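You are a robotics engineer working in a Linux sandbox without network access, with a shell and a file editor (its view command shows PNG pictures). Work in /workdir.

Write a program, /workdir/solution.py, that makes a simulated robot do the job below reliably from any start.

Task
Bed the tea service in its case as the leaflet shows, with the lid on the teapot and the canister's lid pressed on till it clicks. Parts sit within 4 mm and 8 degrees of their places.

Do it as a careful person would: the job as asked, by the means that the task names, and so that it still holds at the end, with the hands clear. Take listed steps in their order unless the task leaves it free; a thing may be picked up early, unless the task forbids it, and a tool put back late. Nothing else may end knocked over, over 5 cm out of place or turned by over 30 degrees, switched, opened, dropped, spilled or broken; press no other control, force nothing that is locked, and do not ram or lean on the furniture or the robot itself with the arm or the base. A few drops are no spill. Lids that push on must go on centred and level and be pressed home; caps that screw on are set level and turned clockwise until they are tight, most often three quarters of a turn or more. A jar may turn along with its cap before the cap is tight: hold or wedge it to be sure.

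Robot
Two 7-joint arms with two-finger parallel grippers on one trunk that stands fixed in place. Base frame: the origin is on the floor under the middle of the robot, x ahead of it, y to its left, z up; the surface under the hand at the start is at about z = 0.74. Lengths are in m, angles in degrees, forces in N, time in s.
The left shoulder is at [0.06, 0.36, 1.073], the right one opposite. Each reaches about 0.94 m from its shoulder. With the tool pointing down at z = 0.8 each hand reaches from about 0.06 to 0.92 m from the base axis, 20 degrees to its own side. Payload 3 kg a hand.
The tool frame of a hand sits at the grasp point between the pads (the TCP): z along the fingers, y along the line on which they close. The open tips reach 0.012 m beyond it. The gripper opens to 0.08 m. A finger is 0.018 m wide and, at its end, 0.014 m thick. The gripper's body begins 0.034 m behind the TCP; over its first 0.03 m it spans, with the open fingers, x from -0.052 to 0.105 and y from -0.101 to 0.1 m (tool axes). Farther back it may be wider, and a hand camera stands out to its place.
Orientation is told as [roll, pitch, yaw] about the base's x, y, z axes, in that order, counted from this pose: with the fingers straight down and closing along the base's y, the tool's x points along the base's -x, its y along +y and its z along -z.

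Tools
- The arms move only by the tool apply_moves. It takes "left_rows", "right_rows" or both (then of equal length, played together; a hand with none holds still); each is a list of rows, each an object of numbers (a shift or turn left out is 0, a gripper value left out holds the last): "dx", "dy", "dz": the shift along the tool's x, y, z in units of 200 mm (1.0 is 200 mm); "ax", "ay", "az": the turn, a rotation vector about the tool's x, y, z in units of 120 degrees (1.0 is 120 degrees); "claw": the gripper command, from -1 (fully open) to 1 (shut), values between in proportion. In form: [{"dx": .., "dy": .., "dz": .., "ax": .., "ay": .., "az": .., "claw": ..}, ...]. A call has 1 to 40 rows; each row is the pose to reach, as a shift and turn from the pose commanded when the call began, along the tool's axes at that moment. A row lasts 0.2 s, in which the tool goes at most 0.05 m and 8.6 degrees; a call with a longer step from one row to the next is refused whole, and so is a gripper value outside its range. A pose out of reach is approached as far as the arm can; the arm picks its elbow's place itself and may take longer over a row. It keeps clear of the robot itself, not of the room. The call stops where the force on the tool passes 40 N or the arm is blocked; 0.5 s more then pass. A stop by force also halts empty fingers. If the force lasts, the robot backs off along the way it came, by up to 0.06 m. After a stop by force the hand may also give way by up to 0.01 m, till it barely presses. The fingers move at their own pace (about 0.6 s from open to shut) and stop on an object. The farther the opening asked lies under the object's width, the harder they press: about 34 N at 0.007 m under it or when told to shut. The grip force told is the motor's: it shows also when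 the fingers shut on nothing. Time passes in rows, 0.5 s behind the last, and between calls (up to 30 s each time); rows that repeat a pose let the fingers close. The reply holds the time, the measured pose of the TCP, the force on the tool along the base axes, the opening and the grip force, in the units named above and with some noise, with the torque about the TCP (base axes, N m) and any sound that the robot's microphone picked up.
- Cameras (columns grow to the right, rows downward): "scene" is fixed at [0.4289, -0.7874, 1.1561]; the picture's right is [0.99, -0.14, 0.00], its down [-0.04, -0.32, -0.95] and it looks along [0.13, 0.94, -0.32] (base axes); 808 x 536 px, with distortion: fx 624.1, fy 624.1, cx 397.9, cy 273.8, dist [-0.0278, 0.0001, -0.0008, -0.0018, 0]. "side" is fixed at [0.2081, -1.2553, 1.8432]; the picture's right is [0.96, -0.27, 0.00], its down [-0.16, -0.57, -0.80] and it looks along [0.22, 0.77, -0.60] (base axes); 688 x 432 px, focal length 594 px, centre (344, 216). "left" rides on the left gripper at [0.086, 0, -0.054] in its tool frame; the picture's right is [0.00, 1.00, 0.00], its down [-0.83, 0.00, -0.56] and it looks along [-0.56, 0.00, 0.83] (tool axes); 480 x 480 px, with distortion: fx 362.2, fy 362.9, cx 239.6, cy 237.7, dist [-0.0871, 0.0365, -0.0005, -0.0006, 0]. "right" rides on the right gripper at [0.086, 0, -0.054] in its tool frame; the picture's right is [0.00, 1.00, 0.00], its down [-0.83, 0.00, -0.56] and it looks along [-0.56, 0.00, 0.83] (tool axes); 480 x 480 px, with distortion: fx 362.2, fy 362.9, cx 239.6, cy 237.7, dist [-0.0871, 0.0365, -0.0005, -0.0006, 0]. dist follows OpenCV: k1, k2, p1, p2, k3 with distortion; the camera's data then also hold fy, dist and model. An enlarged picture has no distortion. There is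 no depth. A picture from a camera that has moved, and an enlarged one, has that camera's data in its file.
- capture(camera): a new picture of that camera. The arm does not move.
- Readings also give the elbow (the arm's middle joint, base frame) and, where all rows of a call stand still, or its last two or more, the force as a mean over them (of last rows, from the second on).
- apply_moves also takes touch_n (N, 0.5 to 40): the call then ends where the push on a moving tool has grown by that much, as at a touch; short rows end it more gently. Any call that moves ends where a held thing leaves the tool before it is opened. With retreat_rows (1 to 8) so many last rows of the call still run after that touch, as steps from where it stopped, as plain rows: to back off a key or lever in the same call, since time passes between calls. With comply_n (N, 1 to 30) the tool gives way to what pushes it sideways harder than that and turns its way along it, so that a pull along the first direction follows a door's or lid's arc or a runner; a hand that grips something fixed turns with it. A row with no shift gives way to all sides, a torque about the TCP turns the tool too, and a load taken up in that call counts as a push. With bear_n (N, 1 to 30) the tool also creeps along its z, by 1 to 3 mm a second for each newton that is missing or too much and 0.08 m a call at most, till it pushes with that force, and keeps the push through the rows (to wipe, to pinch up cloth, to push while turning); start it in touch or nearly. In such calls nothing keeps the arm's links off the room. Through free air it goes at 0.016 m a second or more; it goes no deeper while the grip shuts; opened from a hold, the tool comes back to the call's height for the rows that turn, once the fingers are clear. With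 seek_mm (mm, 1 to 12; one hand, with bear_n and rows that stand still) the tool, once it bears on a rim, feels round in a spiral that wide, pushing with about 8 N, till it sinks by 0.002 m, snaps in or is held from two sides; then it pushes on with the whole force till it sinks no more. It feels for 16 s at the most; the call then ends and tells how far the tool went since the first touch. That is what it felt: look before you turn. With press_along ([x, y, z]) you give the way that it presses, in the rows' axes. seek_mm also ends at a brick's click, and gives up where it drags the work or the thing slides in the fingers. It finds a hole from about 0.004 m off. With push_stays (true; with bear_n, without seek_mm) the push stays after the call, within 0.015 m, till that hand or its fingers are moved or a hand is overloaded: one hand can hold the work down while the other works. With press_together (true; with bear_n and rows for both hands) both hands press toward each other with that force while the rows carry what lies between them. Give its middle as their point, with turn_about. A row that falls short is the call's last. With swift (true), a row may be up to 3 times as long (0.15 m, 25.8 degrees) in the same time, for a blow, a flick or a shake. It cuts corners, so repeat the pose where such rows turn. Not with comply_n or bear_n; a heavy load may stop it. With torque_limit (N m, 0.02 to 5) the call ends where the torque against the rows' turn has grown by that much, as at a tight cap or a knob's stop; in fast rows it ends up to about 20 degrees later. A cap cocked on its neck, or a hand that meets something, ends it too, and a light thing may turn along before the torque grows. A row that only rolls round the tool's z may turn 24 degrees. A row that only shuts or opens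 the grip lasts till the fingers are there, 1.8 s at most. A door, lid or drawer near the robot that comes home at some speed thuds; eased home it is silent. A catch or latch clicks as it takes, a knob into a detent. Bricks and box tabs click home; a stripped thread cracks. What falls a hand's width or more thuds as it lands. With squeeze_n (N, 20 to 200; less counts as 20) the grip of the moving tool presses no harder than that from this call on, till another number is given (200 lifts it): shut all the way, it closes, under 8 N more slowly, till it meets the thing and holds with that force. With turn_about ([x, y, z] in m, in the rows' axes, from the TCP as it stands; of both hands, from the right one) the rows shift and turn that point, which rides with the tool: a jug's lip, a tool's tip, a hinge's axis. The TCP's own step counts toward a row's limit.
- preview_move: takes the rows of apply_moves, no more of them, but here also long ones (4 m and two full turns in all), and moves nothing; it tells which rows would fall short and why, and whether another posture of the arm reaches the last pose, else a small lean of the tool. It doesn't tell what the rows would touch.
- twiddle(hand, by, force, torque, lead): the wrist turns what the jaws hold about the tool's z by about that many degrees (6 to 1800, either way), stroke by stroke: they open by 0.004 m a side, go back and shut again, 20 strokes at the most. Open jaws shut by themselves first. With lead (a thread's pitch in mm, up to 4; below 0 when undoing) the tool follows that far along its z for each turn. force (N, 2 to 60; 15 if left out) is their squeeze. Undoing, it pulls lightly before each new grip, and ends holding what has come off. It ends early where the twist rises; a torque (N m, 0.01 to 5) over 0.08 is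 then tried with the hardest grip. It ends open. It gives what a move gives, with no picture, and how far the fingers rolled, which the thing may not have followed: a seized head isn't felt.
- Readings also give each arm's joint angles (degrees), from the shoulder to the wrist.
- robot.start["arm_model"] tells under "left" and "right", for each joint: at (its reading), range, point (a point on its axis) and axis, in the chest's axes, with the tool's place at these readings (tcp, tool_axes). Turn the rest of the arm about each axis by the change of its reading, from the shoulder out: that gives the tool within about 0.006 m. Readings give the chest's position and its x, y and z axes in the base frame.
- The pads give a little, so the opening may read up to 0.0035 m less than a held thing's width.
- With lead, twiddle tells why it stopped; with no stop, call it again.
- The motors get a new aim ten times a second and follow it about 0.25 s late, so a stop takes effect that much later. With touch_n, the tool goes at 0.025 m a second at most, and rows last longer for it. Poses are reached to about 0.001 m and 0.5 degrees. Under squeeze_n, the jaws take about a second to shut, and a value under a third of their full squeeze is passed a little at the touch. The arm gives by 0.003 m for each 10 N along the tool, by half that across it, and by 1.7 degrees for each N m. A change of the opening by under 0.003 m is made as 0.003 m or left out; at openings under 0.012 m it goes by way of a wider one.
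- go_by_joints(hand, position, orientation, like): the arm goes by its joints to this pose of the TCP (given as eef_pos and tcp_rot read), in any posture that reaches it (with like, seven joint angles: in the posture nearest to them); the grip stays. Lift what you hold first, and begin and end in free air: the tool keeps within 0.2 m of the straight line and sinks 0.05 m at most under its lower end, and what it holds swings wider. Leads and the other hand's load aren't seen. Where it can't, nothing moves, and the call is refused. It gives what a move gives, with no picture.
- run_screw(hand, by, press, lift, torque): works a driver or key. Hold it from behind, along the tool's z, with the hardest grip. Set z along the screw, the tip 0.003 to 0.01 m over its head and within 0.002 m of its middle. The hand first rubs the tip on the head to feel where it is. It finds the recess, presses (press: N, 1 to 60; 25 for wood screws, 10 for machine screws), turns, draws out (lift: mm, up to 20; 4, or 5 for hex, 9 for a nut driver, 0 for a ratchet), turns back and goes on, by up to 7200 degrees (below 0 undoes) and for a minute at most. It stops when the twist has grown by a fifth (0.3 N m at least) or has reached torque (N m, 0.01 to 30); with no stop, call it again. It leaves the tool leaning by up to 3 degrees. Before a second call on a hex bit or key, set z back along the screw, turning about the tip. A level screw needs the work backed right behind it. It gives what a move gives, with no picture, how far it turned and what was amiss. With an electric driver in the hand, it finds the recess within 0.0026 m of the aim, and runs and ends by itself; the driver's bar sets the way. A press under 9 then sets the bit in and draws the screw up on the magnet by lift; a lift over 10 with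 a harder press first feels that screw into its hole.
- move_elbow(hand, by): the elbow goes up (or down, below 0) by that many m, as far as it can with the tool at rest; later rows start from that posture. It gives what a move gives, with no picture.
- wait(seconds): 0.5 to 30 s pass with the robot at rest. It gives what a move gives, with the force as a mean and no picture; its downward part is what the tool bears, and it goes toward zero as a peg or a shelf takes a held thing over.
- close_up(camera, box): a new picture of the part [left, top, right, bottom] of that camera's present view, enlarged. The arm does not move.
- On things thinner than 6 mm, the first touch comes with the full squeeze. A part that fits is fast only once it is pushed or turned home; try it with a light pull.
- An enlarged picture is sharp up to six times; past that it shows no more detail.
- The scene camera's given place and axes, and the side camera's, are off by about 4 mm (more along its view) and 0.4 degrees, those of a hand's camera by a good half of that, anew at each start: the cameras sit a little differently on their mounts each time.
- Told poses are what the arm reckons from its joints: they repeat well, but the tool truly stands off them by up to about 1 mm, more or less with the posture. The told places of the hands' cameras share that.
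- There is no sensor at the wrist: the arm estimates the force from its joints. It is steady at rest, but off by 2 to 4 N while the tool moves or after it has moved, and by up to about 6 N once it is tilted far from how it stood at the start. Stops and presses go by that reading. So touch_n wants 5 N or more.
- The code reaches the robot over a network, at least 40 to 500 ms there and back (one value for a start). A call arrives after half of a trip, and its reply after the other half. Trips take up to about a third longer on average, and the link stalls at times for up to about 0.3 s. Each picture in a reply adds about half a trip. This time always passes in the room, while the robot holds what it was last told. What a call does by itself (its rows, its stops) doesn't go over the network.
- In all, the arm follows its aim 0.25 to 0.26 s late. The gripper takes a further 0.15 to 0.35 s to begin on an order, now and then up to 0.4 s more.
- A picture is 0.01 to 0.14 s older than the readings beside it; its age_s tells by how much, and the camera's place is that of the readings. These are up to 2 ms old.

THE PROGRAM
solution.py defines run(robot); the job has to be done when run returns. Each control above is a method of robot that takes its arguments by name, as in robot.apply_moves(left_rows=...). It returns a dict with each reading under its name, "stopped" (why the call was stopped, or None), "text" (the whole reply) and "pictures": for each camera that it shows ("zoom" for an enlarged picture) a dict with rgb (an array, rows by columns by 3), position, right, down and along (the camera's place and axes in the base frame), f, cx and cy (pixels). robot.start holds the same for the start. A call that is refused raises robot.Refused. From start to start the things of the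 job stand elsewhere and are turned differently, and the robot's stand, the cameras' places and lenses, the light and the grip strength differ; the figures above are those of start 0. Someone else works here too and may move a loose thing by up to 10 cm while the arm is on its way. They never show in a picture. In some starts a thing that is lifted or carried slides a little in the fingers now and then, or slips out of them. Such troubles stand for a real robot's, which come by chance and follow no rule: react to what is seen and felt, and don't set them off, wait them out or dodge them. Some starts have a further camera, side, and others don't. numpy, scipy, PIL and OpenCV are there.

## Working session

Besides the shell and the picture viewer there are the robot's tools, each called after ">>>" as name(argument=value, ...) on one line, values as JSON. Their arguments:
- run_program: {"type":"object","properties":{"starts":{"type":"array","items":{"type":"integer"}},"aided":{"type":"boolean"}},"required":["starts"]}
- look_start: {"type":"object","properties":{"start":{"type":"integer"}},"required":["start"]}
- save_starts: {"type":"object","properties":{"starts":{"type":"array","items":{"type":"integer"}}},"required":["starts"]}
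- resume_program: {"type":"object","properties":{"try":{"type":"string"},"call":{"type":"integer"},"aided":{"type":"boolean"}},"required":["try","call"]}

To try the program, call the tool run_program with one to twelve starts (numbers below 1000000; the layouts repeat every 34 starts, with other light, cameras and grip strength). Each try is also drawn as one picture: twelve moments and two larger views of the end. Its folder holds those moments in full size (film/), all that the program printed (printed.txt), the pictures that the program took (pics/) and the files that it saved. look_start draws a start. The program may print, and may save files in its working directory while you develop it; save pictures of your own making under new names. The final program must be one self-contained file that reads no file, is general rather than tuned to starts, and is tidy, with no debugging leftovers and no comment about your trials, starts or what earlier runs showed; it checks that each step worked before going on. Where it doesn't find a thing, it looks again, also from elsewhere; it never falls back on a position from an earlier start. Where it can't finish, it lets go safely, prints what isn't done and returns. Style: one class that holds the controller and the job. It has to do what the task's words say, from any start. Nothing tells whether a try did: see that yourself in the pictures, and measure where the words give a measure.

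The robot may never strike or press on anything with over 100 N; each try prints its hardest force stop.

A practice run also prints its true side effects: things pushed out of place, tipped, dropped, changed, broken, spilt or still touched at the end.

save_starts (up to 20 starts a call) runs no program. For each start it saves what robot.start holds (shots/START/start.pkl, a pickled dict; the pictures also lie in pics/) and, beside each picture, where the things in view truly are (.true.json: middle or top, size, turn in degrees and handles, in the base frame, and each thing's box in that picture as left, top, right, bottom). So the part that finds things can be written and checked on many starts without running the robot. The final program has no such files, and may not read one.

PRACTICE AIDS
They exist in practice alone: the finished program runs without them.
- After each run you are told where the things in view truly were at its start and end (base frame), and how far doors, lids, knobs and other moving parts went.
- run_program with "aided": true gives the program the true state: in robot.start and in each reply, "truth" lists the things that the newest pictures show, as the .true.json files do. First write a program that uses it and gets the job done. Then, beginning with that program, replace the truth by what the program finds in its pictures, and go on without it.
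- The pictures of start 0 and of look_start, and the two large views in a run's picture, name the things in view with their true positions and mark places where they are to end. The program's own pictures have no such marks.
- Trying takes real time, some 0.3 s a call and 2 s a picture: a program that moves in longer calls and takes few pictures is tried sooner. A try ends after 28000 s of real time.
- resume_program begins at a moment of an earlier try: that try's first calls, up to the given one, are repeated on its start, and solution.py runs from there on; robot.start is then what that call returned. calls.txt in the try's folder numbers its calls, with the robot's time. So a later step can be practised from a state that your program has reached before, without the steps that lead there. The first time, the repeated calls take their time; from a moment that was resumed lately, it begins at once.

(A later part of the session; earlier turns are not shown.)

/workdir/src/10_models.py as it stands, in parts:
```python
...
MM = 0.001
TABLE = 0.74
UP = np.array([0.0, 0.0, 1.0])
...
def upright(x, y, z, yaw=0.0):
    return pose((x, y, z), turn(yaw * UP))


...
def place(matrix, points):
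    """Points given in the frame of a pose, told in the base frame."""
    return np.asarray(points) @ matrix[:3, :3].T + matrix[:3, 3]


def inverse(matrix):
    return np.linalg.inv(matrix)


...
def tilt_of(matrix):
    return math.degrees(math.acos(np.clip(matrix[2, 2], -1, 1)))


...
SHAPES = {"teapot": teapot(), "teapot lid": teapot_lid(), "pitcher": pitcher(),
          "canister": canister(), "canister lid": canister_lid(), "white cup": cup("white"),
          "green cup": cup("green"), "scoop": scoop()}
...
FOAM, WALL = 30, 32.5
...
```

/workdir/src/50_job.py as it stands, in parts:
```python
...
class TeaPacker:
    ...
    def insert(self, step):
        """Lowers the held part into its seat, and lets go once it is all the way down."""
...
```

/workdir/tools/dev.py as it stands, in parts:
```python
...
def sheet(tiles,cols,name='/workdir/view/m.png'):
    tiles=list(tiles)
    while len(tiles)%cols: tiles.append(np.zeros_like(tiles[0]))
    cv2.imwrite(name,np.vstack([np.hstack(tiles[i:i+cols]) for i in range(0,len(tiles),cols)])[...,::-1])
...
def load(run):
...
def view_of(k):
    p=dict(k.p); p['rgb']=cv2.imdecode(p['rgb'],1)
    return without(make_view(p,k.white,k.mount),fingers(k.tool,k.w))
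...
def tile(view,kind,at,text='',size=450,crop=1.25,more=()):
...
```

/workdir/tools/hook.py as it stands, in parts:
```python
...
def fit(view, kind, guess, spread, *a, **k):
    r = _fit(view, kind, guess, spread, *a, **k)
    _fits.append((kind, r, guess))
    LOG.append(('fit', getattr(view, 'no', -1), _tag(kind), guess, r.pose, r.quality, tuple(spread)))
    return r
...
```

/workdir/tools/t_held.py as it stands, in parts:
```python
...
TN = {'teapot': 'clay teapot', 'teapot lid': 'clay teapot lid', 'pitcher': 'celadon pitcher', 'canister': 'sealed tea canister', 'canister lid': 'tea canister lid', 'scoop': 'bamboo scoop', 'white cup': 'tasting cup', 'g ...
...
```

```bash
cd /workdir/tools; sed -n 123,140p ../runs/018_start27/log.txt | cut -c1-220; cat > t_scoop.py <<'E'
from dev import *
for d in sorted(glob.glob('/workdir/runs/01[1-9]_start*')+glob.glob('/workdir/runs/02*_start*')):
    if not glob.glob(d+'/log.pkl'): continue
    L,K=load(d); l=K[max(K)]
    for l in reversed(list(K.values())):
        F=[f for f in l.fits if f.name=='scoop' and f.spread!='held' and f.spread[0]==1.5]; t=[t for t in l.truth if t['name']=='bamboo scoop']; c=[t for t in l.truth if t['name']=='tea service case']
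        if F and t and c:
            rel=place(inverse(upright(*c[0]['centre'][:2],TABLE,c[0]['yaw'])),t[0]['centre'])*1000
            print(d[14:],l.no,'q',round(F[-1].q,2),rel.round(0),t[0]['tilt'],t[0]['foot_top_z'], 'fit tilt',round(tilt_of(F[-1].pose),1)); break
E
python t_scoop.py | awk '{printf "%s | ", $0; if (NR%2==0) print ""}'; python - <<'E'
import sys; sys.path.insert(0,'/workdir/tools')
from dev import *
L,K=load('/workdir/runs/018_start27'); T=[]
for n in(78,79,80):
    v=view_of(K[n]); f=[f for f in K[n].fits if f.name=='scoop'][-1]; T.append(tile(v,SHAPES['scoop'],f.pose,f'#{n}',540,1.15))
sheet(T,3)
E
```

```text
440 plan: == step 9 scoop at [712.4, -81.5, 740.0] y125.4 t0.0 -> right cost 3.3 polar [0.71, 23.12, 0.76, -32.74, 0.0, 0.0] spot False
451 follow_part: #75 True scoop q0.99 sh1.00 d[1.6, 1.4, 0.0] t0.0 ERR[-0.1, -1.2, 0.0] tt0 dy180
457 follow_part: #76 True scoop q0.96 sh1.00 d[0.1, 0.4, 0.0] t0.0 ERR[0.1, -0.9, 0.0] tt0 dy180
461 follow_held: #77 True scoop q0.86 t0.1 chg[-0.4, -0.2, -0.1] ERR[0.5, -1.2, 0.1] tt0 dy180 TRUEIN[-2.0, 1.0, 15.0] w0.025
465 follow_held: #78 True scoop q0.84 t0.2 chg[0.7, -0.3, 0.0] ERR[0.9, 0.0, -0.4] tt0 dy180 TRUEIN[-1.0, 0.0, 15.0] w0.025
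465 follow_case: #78 True case q1.00 sh0.10 d[0.5, 0.5, 0.1] t0.0 ERR[0.9, 0.1, 0.6] tt0 dy-0
469 follow_held: #79 True scoop q0.90 t0.2 chg[0.2, 0.5, -0.1] ERR[0.4, -1.2, -0.2] tt0 dy-180 TRUEIN[-2.0, 0.0, 15.0] w0.025
469 follow_case: #79 True case q1.00 sh0.04 d[-0.2, -0.1, 0.1] t0.0 ERR[0.7, -0.0, 0.6] tt0 dy-0
473 play: right ok=False miss[-2.0, 0.7, 4.6] F[-0.2, 0.0, 0.6] w0.025 {'touch_n': 7.0} stopped in row 7 (right hand): the force on the tool changed by as much as was asked; the commanded pose now lies on the row's line,
476 follow_case: #80 True case q1.00 sh0.11 d[0.1, 0.1, -0.1] t0.0 ERR[0.8, 0.0, 0.4] tt0 dy-0
476 follow_bedded: #80 True scoop q0.62 sh1.00 d[-1.5, -0.0, 0.5] t0.1 ERR[0.0, -1.6, -2.5] tt5 dy179
011_start11 90 q 0.92 [113. -39.  31.] 0 [0.763, 0.779] fit tilt 0.2 | 011_start14 78 q 0.92 [111. -40.  31.] 0 [0.763, 0.779] fit tilt 0.1 | 
011_start16 84 q 0.9 [112. -39.  31.] 0 [0.763, 0.779] fit tilt 0.1 | 011_start17 88 q 0.92 [112. -40.  31.] 0 [0.763, 0.779] fit tilt 0.1 | 
011_start2 85 q 0.93 [112. -40.  31.] 0 [0.763, 0.779] fit tilt 0.2 | 011_start21 81 q 0.95 [112. -40.  31.] 0 [0.763, 0.779] fit tilt 0.2 | 
011_start26 78 q 0.93 [112. -40.  31.] 0 [0.763, 0.779] fit tilt 0.2 | 011_start28 81 q 0.91 [112. -41.  31.] 0 [0.763, 0.779] fit tilt 0.1 | 
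011_start29 77 q 0.91 [111. -41.  31.] 0 [0.763, 0.779] fit tilt 0.1 | 011_start4 72 q 0.91 [113. -40.  31.] 0 [0.763, 0.779] fit tilt 0.1 | 
011_start5 71 q 0.98 [112. -40.  31.] 0 [0.763, 0.779] fit tilt 0.1 | 011_start7 74 q 0.97 [113. -40.  31.] 0 [0.763, 0.779] fit tilt 0.0 | 
012_start12 77 q 0.95 [112. -39.  31.] 0 [0.763, 0.779] fit tilt 0.1 | 012_start13 88 q 0.95 [112. -39.  31.] 0 [0.763, 0.779] fit tilt 0.1 | 
012_start15 74 q 0.91 [112. -40.  31.] 0 [0.763, 0.779] fit tilt 0.1 | 012_start18 74 q 0.93 [112. -41.  31.] 0 [0.763, 0.779] fit tilt 0.2 | 
012_start19 75 q 0.93 [112. -40.  31.] 0 [0.763, 0.779] fit tilt 0.1 | 012_start20 70 q 0.97 [111. -41.  31.] 0 [0.763, 0.779] fit tilt 0.2 | 
012_start21 77 q 0.94 [113. -41.  31.] 0 [0.763, 0.779] fit tilt 0.2 | 012_start22 70 q 0.92 [111. -39.  31.] 0 [0.763, 0.779] fit tilt 0.1 | 
012_start28 76 q 0.96 [113. -39.  31.] 0 [0.763, 0.779] fit tilt 0.2 | 012_start8 70 q 0.93 [113. -40.  31.] 0 [0.763, 0.779] fit tilt 0.1 | 
012_start9 70 q 0.94 [112. -40.  31.] 0 [0.763, 0.779] fit tilt 0.2 | 013_start23 70 q 0.99 [112. -41.  31.] 0 [0.763, 0.779] fit tilt 0.1 | 
013_start24 70 q 0.94 [111. -41.  31.] 0 [0.763, 0.779] fit tilt 0.1 | 013_start25 72 q 0.94 [112. -41.  31.] 0 [0.763, 0.779] fit tilt 0.1 | 
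013_start27 70 q 1.0 [113. -41.  31.] 2 [0.763, 0.78] fit tilt 0.6 | 013_start30 73 q 0.96 [111. -40.  31.] 0 [0.763, 0.779] fit tilt 0.1 | 
013_start31 74 q 0.94 [113. -41.  31.] 0 [0.763, 0.779] fit tilt 0.2 | 013_start32 74 q 0.91 [113. -39.  31.] 0 [0.763, 0.779] fit tilt 0.2 | 
013_start33 71 q 0.97 [112. -39.  31.] 0 [0.763, 0.779] fit tilt 0.0 | 013_start44 70 q 0.92 [113. -39.  31.] 0 [0.763, 0.779] fit tilt 0.3 | 
013_start47 77 q 0.94 [112. -40.  31.] 0 [0.763, 0.779] fit tilt 0.1 | 013_start48 83 q 0.97 [112. -40.  31.] 0 [0.763, 0.779] fit tilt 0.2 | 
013_start51 114 q 0.97 [113. -39.  31.] 0 [0.763, 0.779] fit tilt 0.1 | 014_start0 213 q 0.97 [111. -41.  31.] 0 [0.763, 0.779] fit tilt 0.2 | 
015_start0 125 q 0.97 [113. -40.  31.] 0 [0.763, 0.779] fit tilt 0.1 | 015_start31 139 q 0.93 [113. -40.  31.] 0 [0.763, 0.779] fit tilt 0.0 | 
015_start32 123 q 0.97 [112. -39.  31.] 0 [0.763, 0.779] fit tilt 0.3 | 015_start33 165 q 0.95 [113. -39.  31.] 0 [0.763, 0.779] fit tilt 0.0 | 
016_start0 112 q 0.92 [112. -40.  31.] 0 [0.763, 0.779] fit tilt 0.1 | 016_start31 111 q 0.91 [113. -40.  31.] 0 [0.763, 0.779] fit tilt 0.2 | 
016_start32 104 q 0.96 [112. -39.  31.] 0 [0.763, 0.779] fit tilt 0.1 | 016_start33 78 q 0.96 [112. -39.  31.] 0 [0.763, 0.779] fit tilt 0.1 | 
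017_start25 179 q 0.94 [113. -39.  31.] 0 [0.763, 0.779] fit tilt 0.2 | 017_start32 116 q 0.92 [111. -40.  31.] 0 [0.763, 0.779] fit tilt 0.0 | 
018_start0 88 q 0.93 [112. -41.  31.] 0 [0.763, 0.779] fit tilt 0.1 | 018_start25 95 q 0.96 [113. -39.  31.] 0 [0.763, 0.779] fit tilt 0.1 | 
018_start27 80 q 0.62 [113. -42.  34.] 5 [0.763, 0.786] fit tilt 0.1 | 018_start30 78 q 0.96 [113. -39.  31.] 0 [0.763, 0.779] fit tilt 0.2 | 
018_start31 91 q 0.89 [113. -41.  31.] 0 [0.763, 0.779] fit tilt 0.1 | 018_start33 185 q 0.97 [112. -39.  31.] 0 [0.763, 0.779] fit tilt 0.3 | 
```

View /workdir/view/m.png

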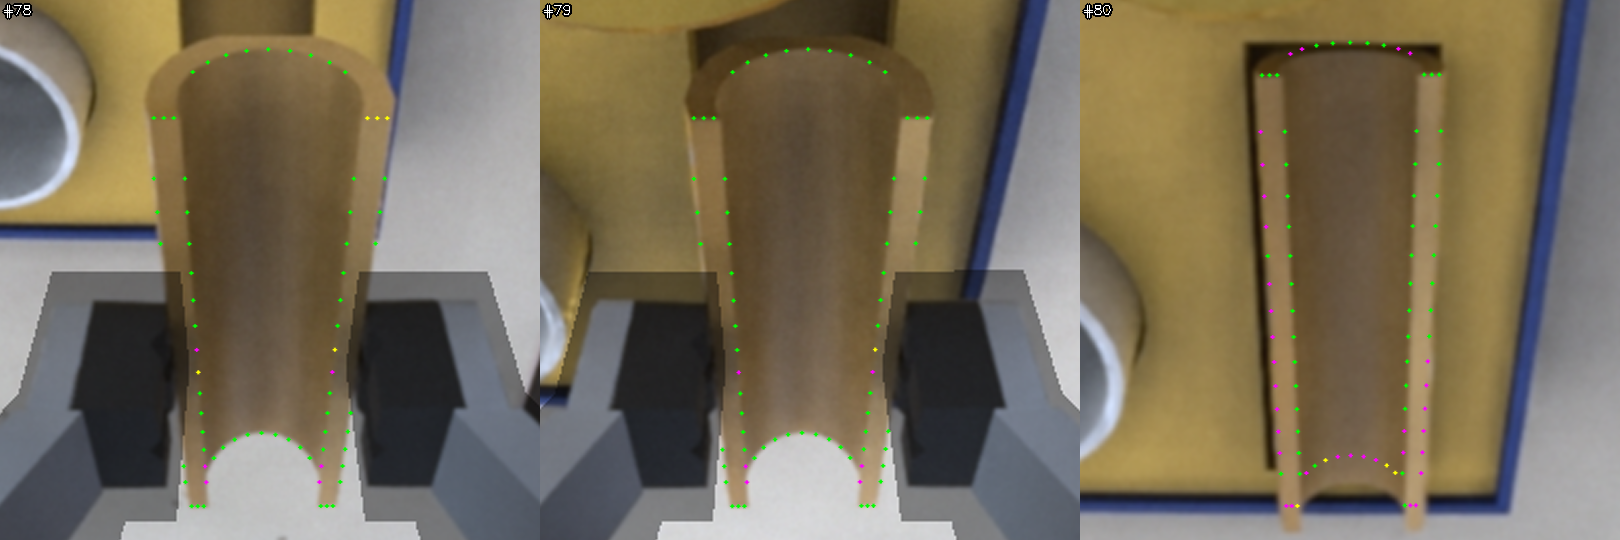

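```bash
cd /workdir/tools; cat > t_bed.py <<'E'
from dev import *
from multiprocessing import Pool
from t_held import TN
import collections
def job(d):
    cv2.setNumThreads(0); L,K=load(d); out=[]
    for n,l in K.items():
        F=[f for f in l.fits if f.spread!='held' and f.spread[0]==1.5]
        if not F or any(f.spread=='held' for f in l.fits): continue
        f=F[-1]; kind=SHAPES[f.name]; v=view_of(l)
        g=fit(v,Record(**{**vars(kind),'sunk':TABLE+FOAM*MM-f.guess[2,3]}),f.guess,f.spread,3*MM)
        off=(place(g.pose,kind.height/2*UP)-place(f.guess,kind.height/2*UP))*1000
        out.append((f.name,g.quality,g.share,np.linalg.norm(off),tilt_of(g.pose),off[2],d[14:],n))
    return out
if __name__=='__main__':
    D=sorted(d for r in sys.argv[1:] for d in glob.glob(f'/workdir/runs/{r}_*') if glob.glob(d+'/log.pkl'))
    with Pool() as p: R=sum(p.map(job,D,1),[])
    for n in SHAPES:
        X=[r for r in R if r[0]==n]; r=np.array([x[1:6] for x in X]); w=min(X,key=lambda x:x[1])
        print(n,len(r),'q',np.sort(r[:,0])[:4].round(2),np.median(r[:,0]).round(2),'share',r[:,1].min().round(2),'off',np.sort(r[:,2])[-3:].round(1),'tilt',r[:,3].max().round(1),'z',r[:,4].min().round(1),r[:,4].max().round(1),w[-2:])
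E
export OMP_NUM_THREADS=1 OPENBLAS_NUM_THREADS=1; python t_bed.py 011 012 013 015 016 017 018
```

```text
teapot 49 q [0.27 0.37 0.78 0.79] 0.87 share 1.0 off [1.1 1.4 1.4] tilt 0.9 z -0.7 0.7 ('011_start28', 24)
teapot lid 50 q [0.24 0.28 0.28 0.6 ] 0.77 share 1.0 off [1.5 1.7 1.9] tilt 0.9 z -0.5 1.0 ('011_start28', 33)
pitcher 52 q [0.84 0.85 0.87 0.87] 0.92 share 1.0 off [0.8 0.9 0.9] tilt 0.6 z -0.4 0.6 ('011_start17', 34)
canister 52 q [0.74 0.74 0.77 0.77] 0.86 share 1.0 off [1.1 1.2 1.4] tilt 0.6 z -0.1 0.8 ('011_start29', 37)
canister lid 52 q [0.76 0.79 0.81 0.81] 0.88 share 1.0 off [1.7 1.8 1.8] tilt 0.5 z -0.2 1.7 ('011_start16', 46)
white cup 103 q [0.92 0.92 0.94 0.94] 0.99 share 1.0 off [0.9 0.9 1. ] tilt 0.3 z -0.6 0.3 ('015_start0', 119)
green cup 102 q [0.9  0.9  0.9  0.91] 0.99 share 1.0 off [1.2 1.2 1.2] tilt 0.4 z -0.5 0.3 ('011_start11', 74)
scoop 52 q [0.62 0.62 0.89 0.91] 0.94 share 1.0 off [0.9 1.3 1.6] tilt 0.6 z -0.3 0.5 ('012_start10', 192)
```

```bash
cd /workdir && wc -l src/* tools/* && cat src/10_models.py
```

```text
   302 src/10_models.py
   243 src/20_vision.py
   142 src/30_finding.py
   120 src/40_hands.py
   655 src/50_job.py
     5 tools/build.sh
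    37 tools/colours.py
    10 tools/crop.py
    60 tools/dev.py
    38 tools/explore_head.py
    65 tools/geo_case.py
    40 tools/geo_obj.py
   100 tools/hook.py
     9 tools/joints.py
    27 tools/leaf.py
    10 tools/mont.py
    17 tools/odd.py
    17 tools/reach.py
    12 tools/reach2.py
    12 tools/show.py
    13 tools/slides.py
    19 tools/slips.py
    12 tools/stats.py
    20 tools/t_bed.py
    24 tools/t_case.py
    16 tools/t_fall.py
    20 tools/t_fall2.py
    26 tools/t_find.py
    15 tools/t_fit.py
    33 tools/t_head.py
    29 tools/t_held.py
    27 tools/t_held2.py
    20 tools/t_held3.py
    25 tools/t_held4.py
    24 tools/t_held5.py
    17 tools/t_leaf.py
     8 tools/t_lid.py
    15 tools/t_lid2.py
    16 tools/t_lid3.py
     8 tools/t_lid4.py
    28 tools/t_lid5.py
    12 tools/t_miss.py
    65 tools/t_opt.py
    15 tools/t_pit.py
    33 tools/t_pit2.py
    24 tools/t_plan.py
     8 tools/t_pot.py
     9 tools/t_pot2.py
    30 tools/t_pot3.py
    15 tools/t_prof.py
     9 tools/t_scoop.py
    28 tools/t_stock.py
    23 tools/t_survey.py
     7 tools/t_sv.py
    51 tools/tip.py
     4 tools/tips.py
     8 tools/truth.py
  2677 total
"""Beds a tea service in its case, in the order and arrangement that the leaflet shows.

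The hand cameras find the case and the parts by colour and by fitting their known
shapes to the edges in the picture. Each part is measured again before it is gripped,
in the fingers just above its place, and after it has been let go.

Poses are 4 x 4 matrices in the base frame; lengths are in m and angles in degrees.
A part's own frame lies in the middle of its foot, with z up.
"""
import itertools
import math
from types import SimpleNamespace as Record

import cv2
import numpy as np
from scipy.optimize import least_squares
from scipy.spatial.transform import Rotation

MM = 0.001
TABLE = 0.74
UP = np.array([0.0, 0.0, 1.0])


# ---------------------------------------------------------------- poses

def pose(position=(0, 0, 0), axes=np.eye(3)):
    matrix = np.eye(4)
    matrix[:3, :3], matrix[:3, 3] = axes, position
    return matrix


def turn(vector):
    return Rotation.from_rotvec(np.array(vector, float), degrees=True).as_matrix()


def upright(x, y, z, yaw=0.0):
    return pose((x, y, z), turn(yaw * UP))


def shifted(matrix, shift):
    return pose(matrix[:3, 3] + shift, matrix[:3, :3])


def place(matrix, points):
    """Points given in the frame of a pose, told in the base frame."""
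    return np.asarray(points) @ matrix[:3, :3].T + matrix[:3, 3]


def inverse(matrix):
    return np.linalg.inv(matrix)


def yaw_of(matrix):
    return math.degrees(math.atan2(matrix[1, 0] - matrix[0, 1], matrix[0, 0] + matrix[1, 1]))


def tilt_of(matrix):
    return math.degrees(math.acos(np.clip(matrix[2, 2], -1, 1)))


def angle_between(a, b):
    return math.degrees(Rotation.from_matrix(a[:3, :3].T @ b[:3, :3]).magnitude())


def between(a, b, share):
    """The pose that lies this share of the way from a to b."""
    rotation = Rotation.from_matrix(b[:3, :3] @ a[:3, :3].T).as_rotvec(degrees=True)
    return pose(a[:3, 3] + (b - a)[:3, 3] * share, turn(rotation * share) @ a[:3, :3])


def apart(a, b):
    """The level distance between two poses."""
    return float(np.linalg.norm(a[:2, 3] - b[:2, 3]))


def wrap(angle, period=360):
    return (angle + period / 2) % period - period / 2


def unit(vectors):
    return vectors / (np.linalg.norm(vectors, axis=-1, keepdims=True) + 1e-12)


# ---------------------------------------------------------------- shapes (given in mm)

# The change of colour on crossing an edge outward, where the table's colour is grey.
# EITHER stands for any change.
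BRIGHTER = np.array([1.0, 1.0, 1.0]) / 3
DARKER = -BRIGHTER
OFF_RED = np.array([-1.0, 1.3, -0.3])
EITHER = np.zeros(3)


def circle(radius, z, count=48, middle=(0, 0)):
    angles = np.linspace(0, 2 * np.pi, count, endpoint=False)
    return np.c_[middle[0] + radius * np.cos(angles), middle[1] + radius * np.sin(angles),
                 np.full(count, z)]


def lathe(profile):
    return np.vstack([circle(radius, z) for radius, z in profile]) * MM


def block(xs, ys, zs):
    return np.array(list(itertools.product(xs, ys, zs)), float) * MM


def edge(points, outward, along, contrast, facing=UP):
    """Points on an edge that shows to a camera on the side that it is facing."""
    columns = np.asarray(points) * MM, outward, along, contrast, facing
    return np.hstack([np.broadcast_to(c, (len(points), 3)) for c in columns])


def ring(radius, z, contrast, count=48, middle=(0, 0), slope=0):
    """A round edge on a face that slopes outward by this many degrees."""
    radial, sin, cos = circle(1, 0, count), math.sin(math.radians(slope)), math.cos(math.radians(slope))
    return edge(circle(radius, z, count, middle), cos * radial - sin * UP, np.cross(UP, radial),
                contrast, sin * radial + cos * UP)


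def line(start, end, outward, contrast, count, facing=UP):
    start, end = np.array(start, float), np.array(end, float)
    points = start + np.linspace(0.1, 0.9, count)[:, None] * (end - start)
    return edge(points, outward, unit(end - start), contrast, facing)


def tube(path):
    """A bent tube in the plane y = 0, from (x, z, radius) along its middle."""
    path = np.array(path, float)
    fine = np.linspace(0, len(path) - 1, 3 * len(path))
    x, z, radius = (np.interp(fine, np.arange(len(path)), c) * MM for c in path.T)
    return np.c_[x, 0 * x, z], radius


def shape(solid, edges, colour, outline=None, **facts):
    """What the program knows of a thing.

    solid: points round its body; pieces: the convex bodies that it consists of; tubes: its limbs;
    colour and tint: its colour, and the share of it that has it; outline: the contrast along its
    silhouette, up to the height belly; grip: the TCP's height over its foot; width: across the
    grip; headings: those that the hand may have on it; period: of its turn, 0 if it is round;
    columns: (x, y, radius, top) that cover it; sunk: the height up to which it is hidden;
    rests: the tilts at which it may lie after a fall;
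    topples: the tilt to which it has to be brought lest it fall back.
    """
    radius, top = np.linalg.norm(solid[:, :2], axis=1).max(), solid[:, 2].max()
    facts = {"pieces": [solid], "tubes": [], "period": 0, "headings": range(0, 360, 15),
             "tint": 0.75, "belly": math.inf, "sunk": -1, "rests": (), "topples": 180, "tilt": 0,
             "columns": np.array([(0, 0, radius, top)]), **facts}
    return Record(solid=solid, edges=np.vstack(edges), colour=colour, outline=outline,
                  height=top, **facts)


def teapot():
    body = lathe([(18, 0), (23.5, 4), (27.7, 10), (29, 16), (29.5, 21), (28.7, 27), (26.8, 33),
                  (23.2, 38.5), (19.8, 42.4)])
    spout = tube([(28, 21, 4.4), (37, 24.5, 4), (42, 34, 3.4), (48.5, 40, 2.7)])
    handle = tube([(-26, 32.5, 3), (-41, 34, 3), (-46, 31, 3), (-48.5, 24.5, 3), (-47, 19, 3),
                   (-43, 15.5, 3), (-28, 10.5, 3)])
    return shape(body, [ring(17.4, 42.4, BRIGHTER)], "red", EITHER, tubes=[spout, handle],
                 grip=30 * MM, width=57.4 * MM, period=360, rests=(180,),
                 headings=(0, 20, 40, 140, 160, 180, 200, 220, 320, 340),
                 columns=np.array([(0, 0, 29, 43), (-40, 0, 12, 38), (40, 0, 12, 43)]) * MM)


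def teapot_lid():
    edges = [ring(5.5, 13.3, EITHER, 16, slope=80), ring(5.3, 23, EITHER, 16)]
    pieces = [lathe([(20, 6.3), (20, 8.4), (13, 12), (6, 13.5)]), lathe([(14.8, 0), (14.8, 6.3)]),
              lathe([(6.3, 13.5), (6.3, 22), (5, 23)])]
    return shape(np.vstack(pieces), edges, "red", EITHER, pieces=pieces, belly=9.5 * MM,
                 grip=25.5 * MM, width=12.6 * MM, rests=(132,),
                 columns=np.array([(0, 0, 20, 12), (0, 0, 7, 23)]) * MM)


def pitcher():
    body = lathe([(17.4, 0), (22.5, 4), (24.7, 12), (25.2, 20), (25, 29), (23.4, 56.1)])
    edges = [ring(20.8, 56, BRIGHTER, slope=60), ring(23.4, 56.1, EITHER, 24)]
    return shape(body, edges, "green", EITHER, belly=30 * MM, grip=42 * MM, width=48.5 * MM,
                 rests=(92, 180))


def canister():
    body = lathe([(23.2, 0), (24.1, 1), (24.1, 42.2), (20.5, 50.5), (19, 52)])
    edges = [ring(20.5, 50.5, EITHER)] + [
        ring(24.1, z, side * OFF_RED, 24, slope=90)
        for z, side in ((39.1, 1), (37.7, -1), (6.9, 1), (5.1, -1))]
    return shape(body, edges, "red", OFF_RED, belly=42.3 * MM, tint=0.3, grip=42 * MM,
                 width=48 * MM, rests=(90, 180))


def canister_lid():
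    edges = [ring(23.9, 12, DARKER, slope=80), ring(20.7, 0, DARKER, slope=180)]
    return shape(lathe([(23.9, 0), (23.9, 12), (23.1, 13)]), edges, "yellow", EITHER,
                 grip=14.5 * MM, width=48.6 * MM, rests=(90, 180), topples=60)


def cup(colour):
    body = lathe([(12.9, 0), (18.5, 7), (20.4, 13), (21.2, 19), (21.5, 35.1)])
    return shape(body, [ring(19.2, 35.1, BRIGHTER), ring(21.5, 35.1, EITHER, 24)], colour, EITHER,
                 belly=30 * MM, grip=34 * MM, width=42.5 * MM, rests=(63, 88, 180))


def scoop():
    arc = np.radians(np.linspace(-104, 104, 15))
    radial = np.c_[np.sin(arc), 0 * arc, -np.cos(arc)]
    body = np.vstack([(0, y, 13) + 13 * radial for y in (-40, 40)]) * MM
    edges = []
    for side in (-1, 1):
        across, end, low = (side, 0, 0), (0, side, 0), radial[3:-3]
        edges += [line((side * x, -40, 16.3), (side * x, 40, 16.3), across, contrast, 14)
                  for x, contrast in ((9, BRIGHTER), (12.3, EITHER))]
        edges += [line((x - 1.25, side * 40, 16.3), (x + 1.25, side * 40, 16.3), end, EITHER, 3)
                  for x in (-10.7, 10.7)]
        edges += [edge((0, side * 40, 12.8) + 9.7 * low, end, np.cross(low, end), EITHER, -low)]
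    return shape(body, edges, "yellow", grip=20.5 * MM, width=26 * MM, period=180,
                 headings=(90, 270), rests=(180,),
                 columns=np.array([(0, y, 16, 16) for y in range(-30, 31, 15)]) * MM)


def tipped(kind, tilt, spin=0, **facts):
    """The shape of a part that has fallen over by this angle, with its top toward -x,
    and has rolled about its own axis by spin."""
    axes = turn((0, -tilt, 0)) @ turn((spin - kind.headings[0]) * UP)
    solid = kind.solid @ axes.T
    _, y, z = solid.T
    middle = solid[np.abs(y) > y.max() - 0.6 * MM].mean(axis=0)
    rest = pose((-middle[0], 0, -z.min()), axes)
    sole = ring(kind.solid[kind.solid[:, 2].argmin(), 0] / MM, 0, EITHER, 24, slope=180)
    edges = kind.edges if kind.period else np.vstack([kind.edges, sole])
    points, outward, along, contrast, facing = np.split(edges, 5, axis=1)
    edges = edge(place(rest, points) / MM, outward @ axes.T, along @ axes.T, contrast,
                 facing @ axes.T)
    period = kind.period if tilt == 180 else 360
    facts.setdefault("headings", range(0, 360, 180 if period else 15))
    if kind.tubes:
        facts["columns"] = kind.columns
    return shape(place(rest, kind.solid), [edges], kind.colour, EITHER, tint=kind.tint, tilt=tilt,
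                 pieces=[place(rest, piece) for piece in kind.pieces],
                 tubes=[(place(rest, path), radius) for path, radius in kind.tubes],
                 grip=max(middle[2] - z.min() + 5 * MM, np.ptp(z) - 20 * MM, 14.5 * MM),
                 width=2 * y.max(), period=period, topples=kind.topples, **facts)


SHAPES = {"teapot": teapot(), "teapot lid": teapot_lid(), "pitcher": pitcher(),
          "canister": canister(), "canister lid": canister_lid(), "white cup": cup("white"),
          "green cup": cup("green"), "scoop": scoop()}
FALLEN = {name: [tipped(kind, tilt) for tilt in kind.rests] for name, kind in SHAPES.items()}
# On its side the teapot rolls onto its handle, and the fingers have to pass beside the spout.
FALLEN["teapot"] += [tipped(SHAPES["teapot"], 67, side * 55, headings=(side * 45,))
                     for side in (-1, 1)]

# The case: x along its long side, the teapot's spout toward +x.
FOAM, WALL = 30, 32.5
POCKETS = [(-72, 40, 30), (25, 40, 26), (100, 40, 25),
           (-108, -45, 22), (-53, -45, 22), (2, -45, 22), (57, -45, 22)]


def case():
    edges = [ring(r, FOAM, BRIGHTER, 32, (x, y)) for x, y, r in POCKETS]
    edges[0] = edges[0][np.abs(edges[0][:, 4]) > 0.3]
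    for side in (-1, 1):
        x, y = np.array([(side, 0, 0), (0, side, 0)])
        edges += [
            line((-126, 40 + side * 4.9, FOAM), (-102, 40 + side * 4.9, FOAM), y, BRIGHTER, 6),
            line((112 + side * 14, -81, FOAM), (112 + side * 14, 1, FOAM), x, BRIGHTER, 16),
            line((98, side * 41 - 40, FOAM), (126, side * 41 - 40, FOAM), y, BRIGHTER, 6)]
        for z, way in ((FOAM, -1), (WALL, 1)):
            edges += [line((side * 142, -90, z), (side * 142, 90, z), x, DARKER, 16, way * x),
                      line((-150, side * 87, z), (150, side * 87, z), y, DARKER, 24, way * y)]
    x, y = np.mgrid[-160:161:4, -104:105:4].reshape(2, -1)
    foam = (np.abs(x) < 142) & (np.abs(y) < 87) & ((np.abs(x - 112) > 14) | (np.abs(y + 40) > 41))
    for pocket_x, pocket_y, radius in POCKETS:
        foam &= np.hypot(x - pocket_x, y - pocket_y) > radius
    return shape(block((-145, 145), (-90, 90), (0, WALL)), edges, "foam", grip=FOAM * MM,
                 period=360, marks=np.c_[x, y, 0 * x + FOAM] * MM, marked=foam)


def leaflet():
    """A sloping sheet, x along its foot, with two yellow drawings in its lowest row."""
    x, run = np.mgrid[-204:205:4, 6:93:17].reshape(2, -1)
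    drawn = (run > 15) & (run < 80) & (np.abs(np.abs(x - 3) - 98) < 55)
    return Record(solid=block((-210, 210), (0, 195), (0,)).tolist()
                  + block((-210, 210), (150,), (265,)).tolist(), colour="gold",
                  marks=np.c_[x, run * 0.5, run * 0.866] * MM, marked=drawn)


CASE, LEAFLET = case(), leaflet()

# The leaflet's steps: the part, its seat in the case (x, y, z of the foot), what it goes on.
STEPS = [
    ("teapot", (-72, 40, 12), None),
    ("teapot lid", (-72, 40, 49.5), "teapot"),
    ("pitcher", (25, 40, 12), None),
    ("canister", (100, 40, 12), None),
    ("canister lid", (100, 40, 56), "canister"),
    ("white cup", (-108, -45, 12), None),
    ("green cup", (-53, -45, 12), None),
    ("green cup", (2, -45, 12), None),
    ("white cup", (57, -45, 12), None),
    ("scoop", (112, -40, 23), None),
]
```

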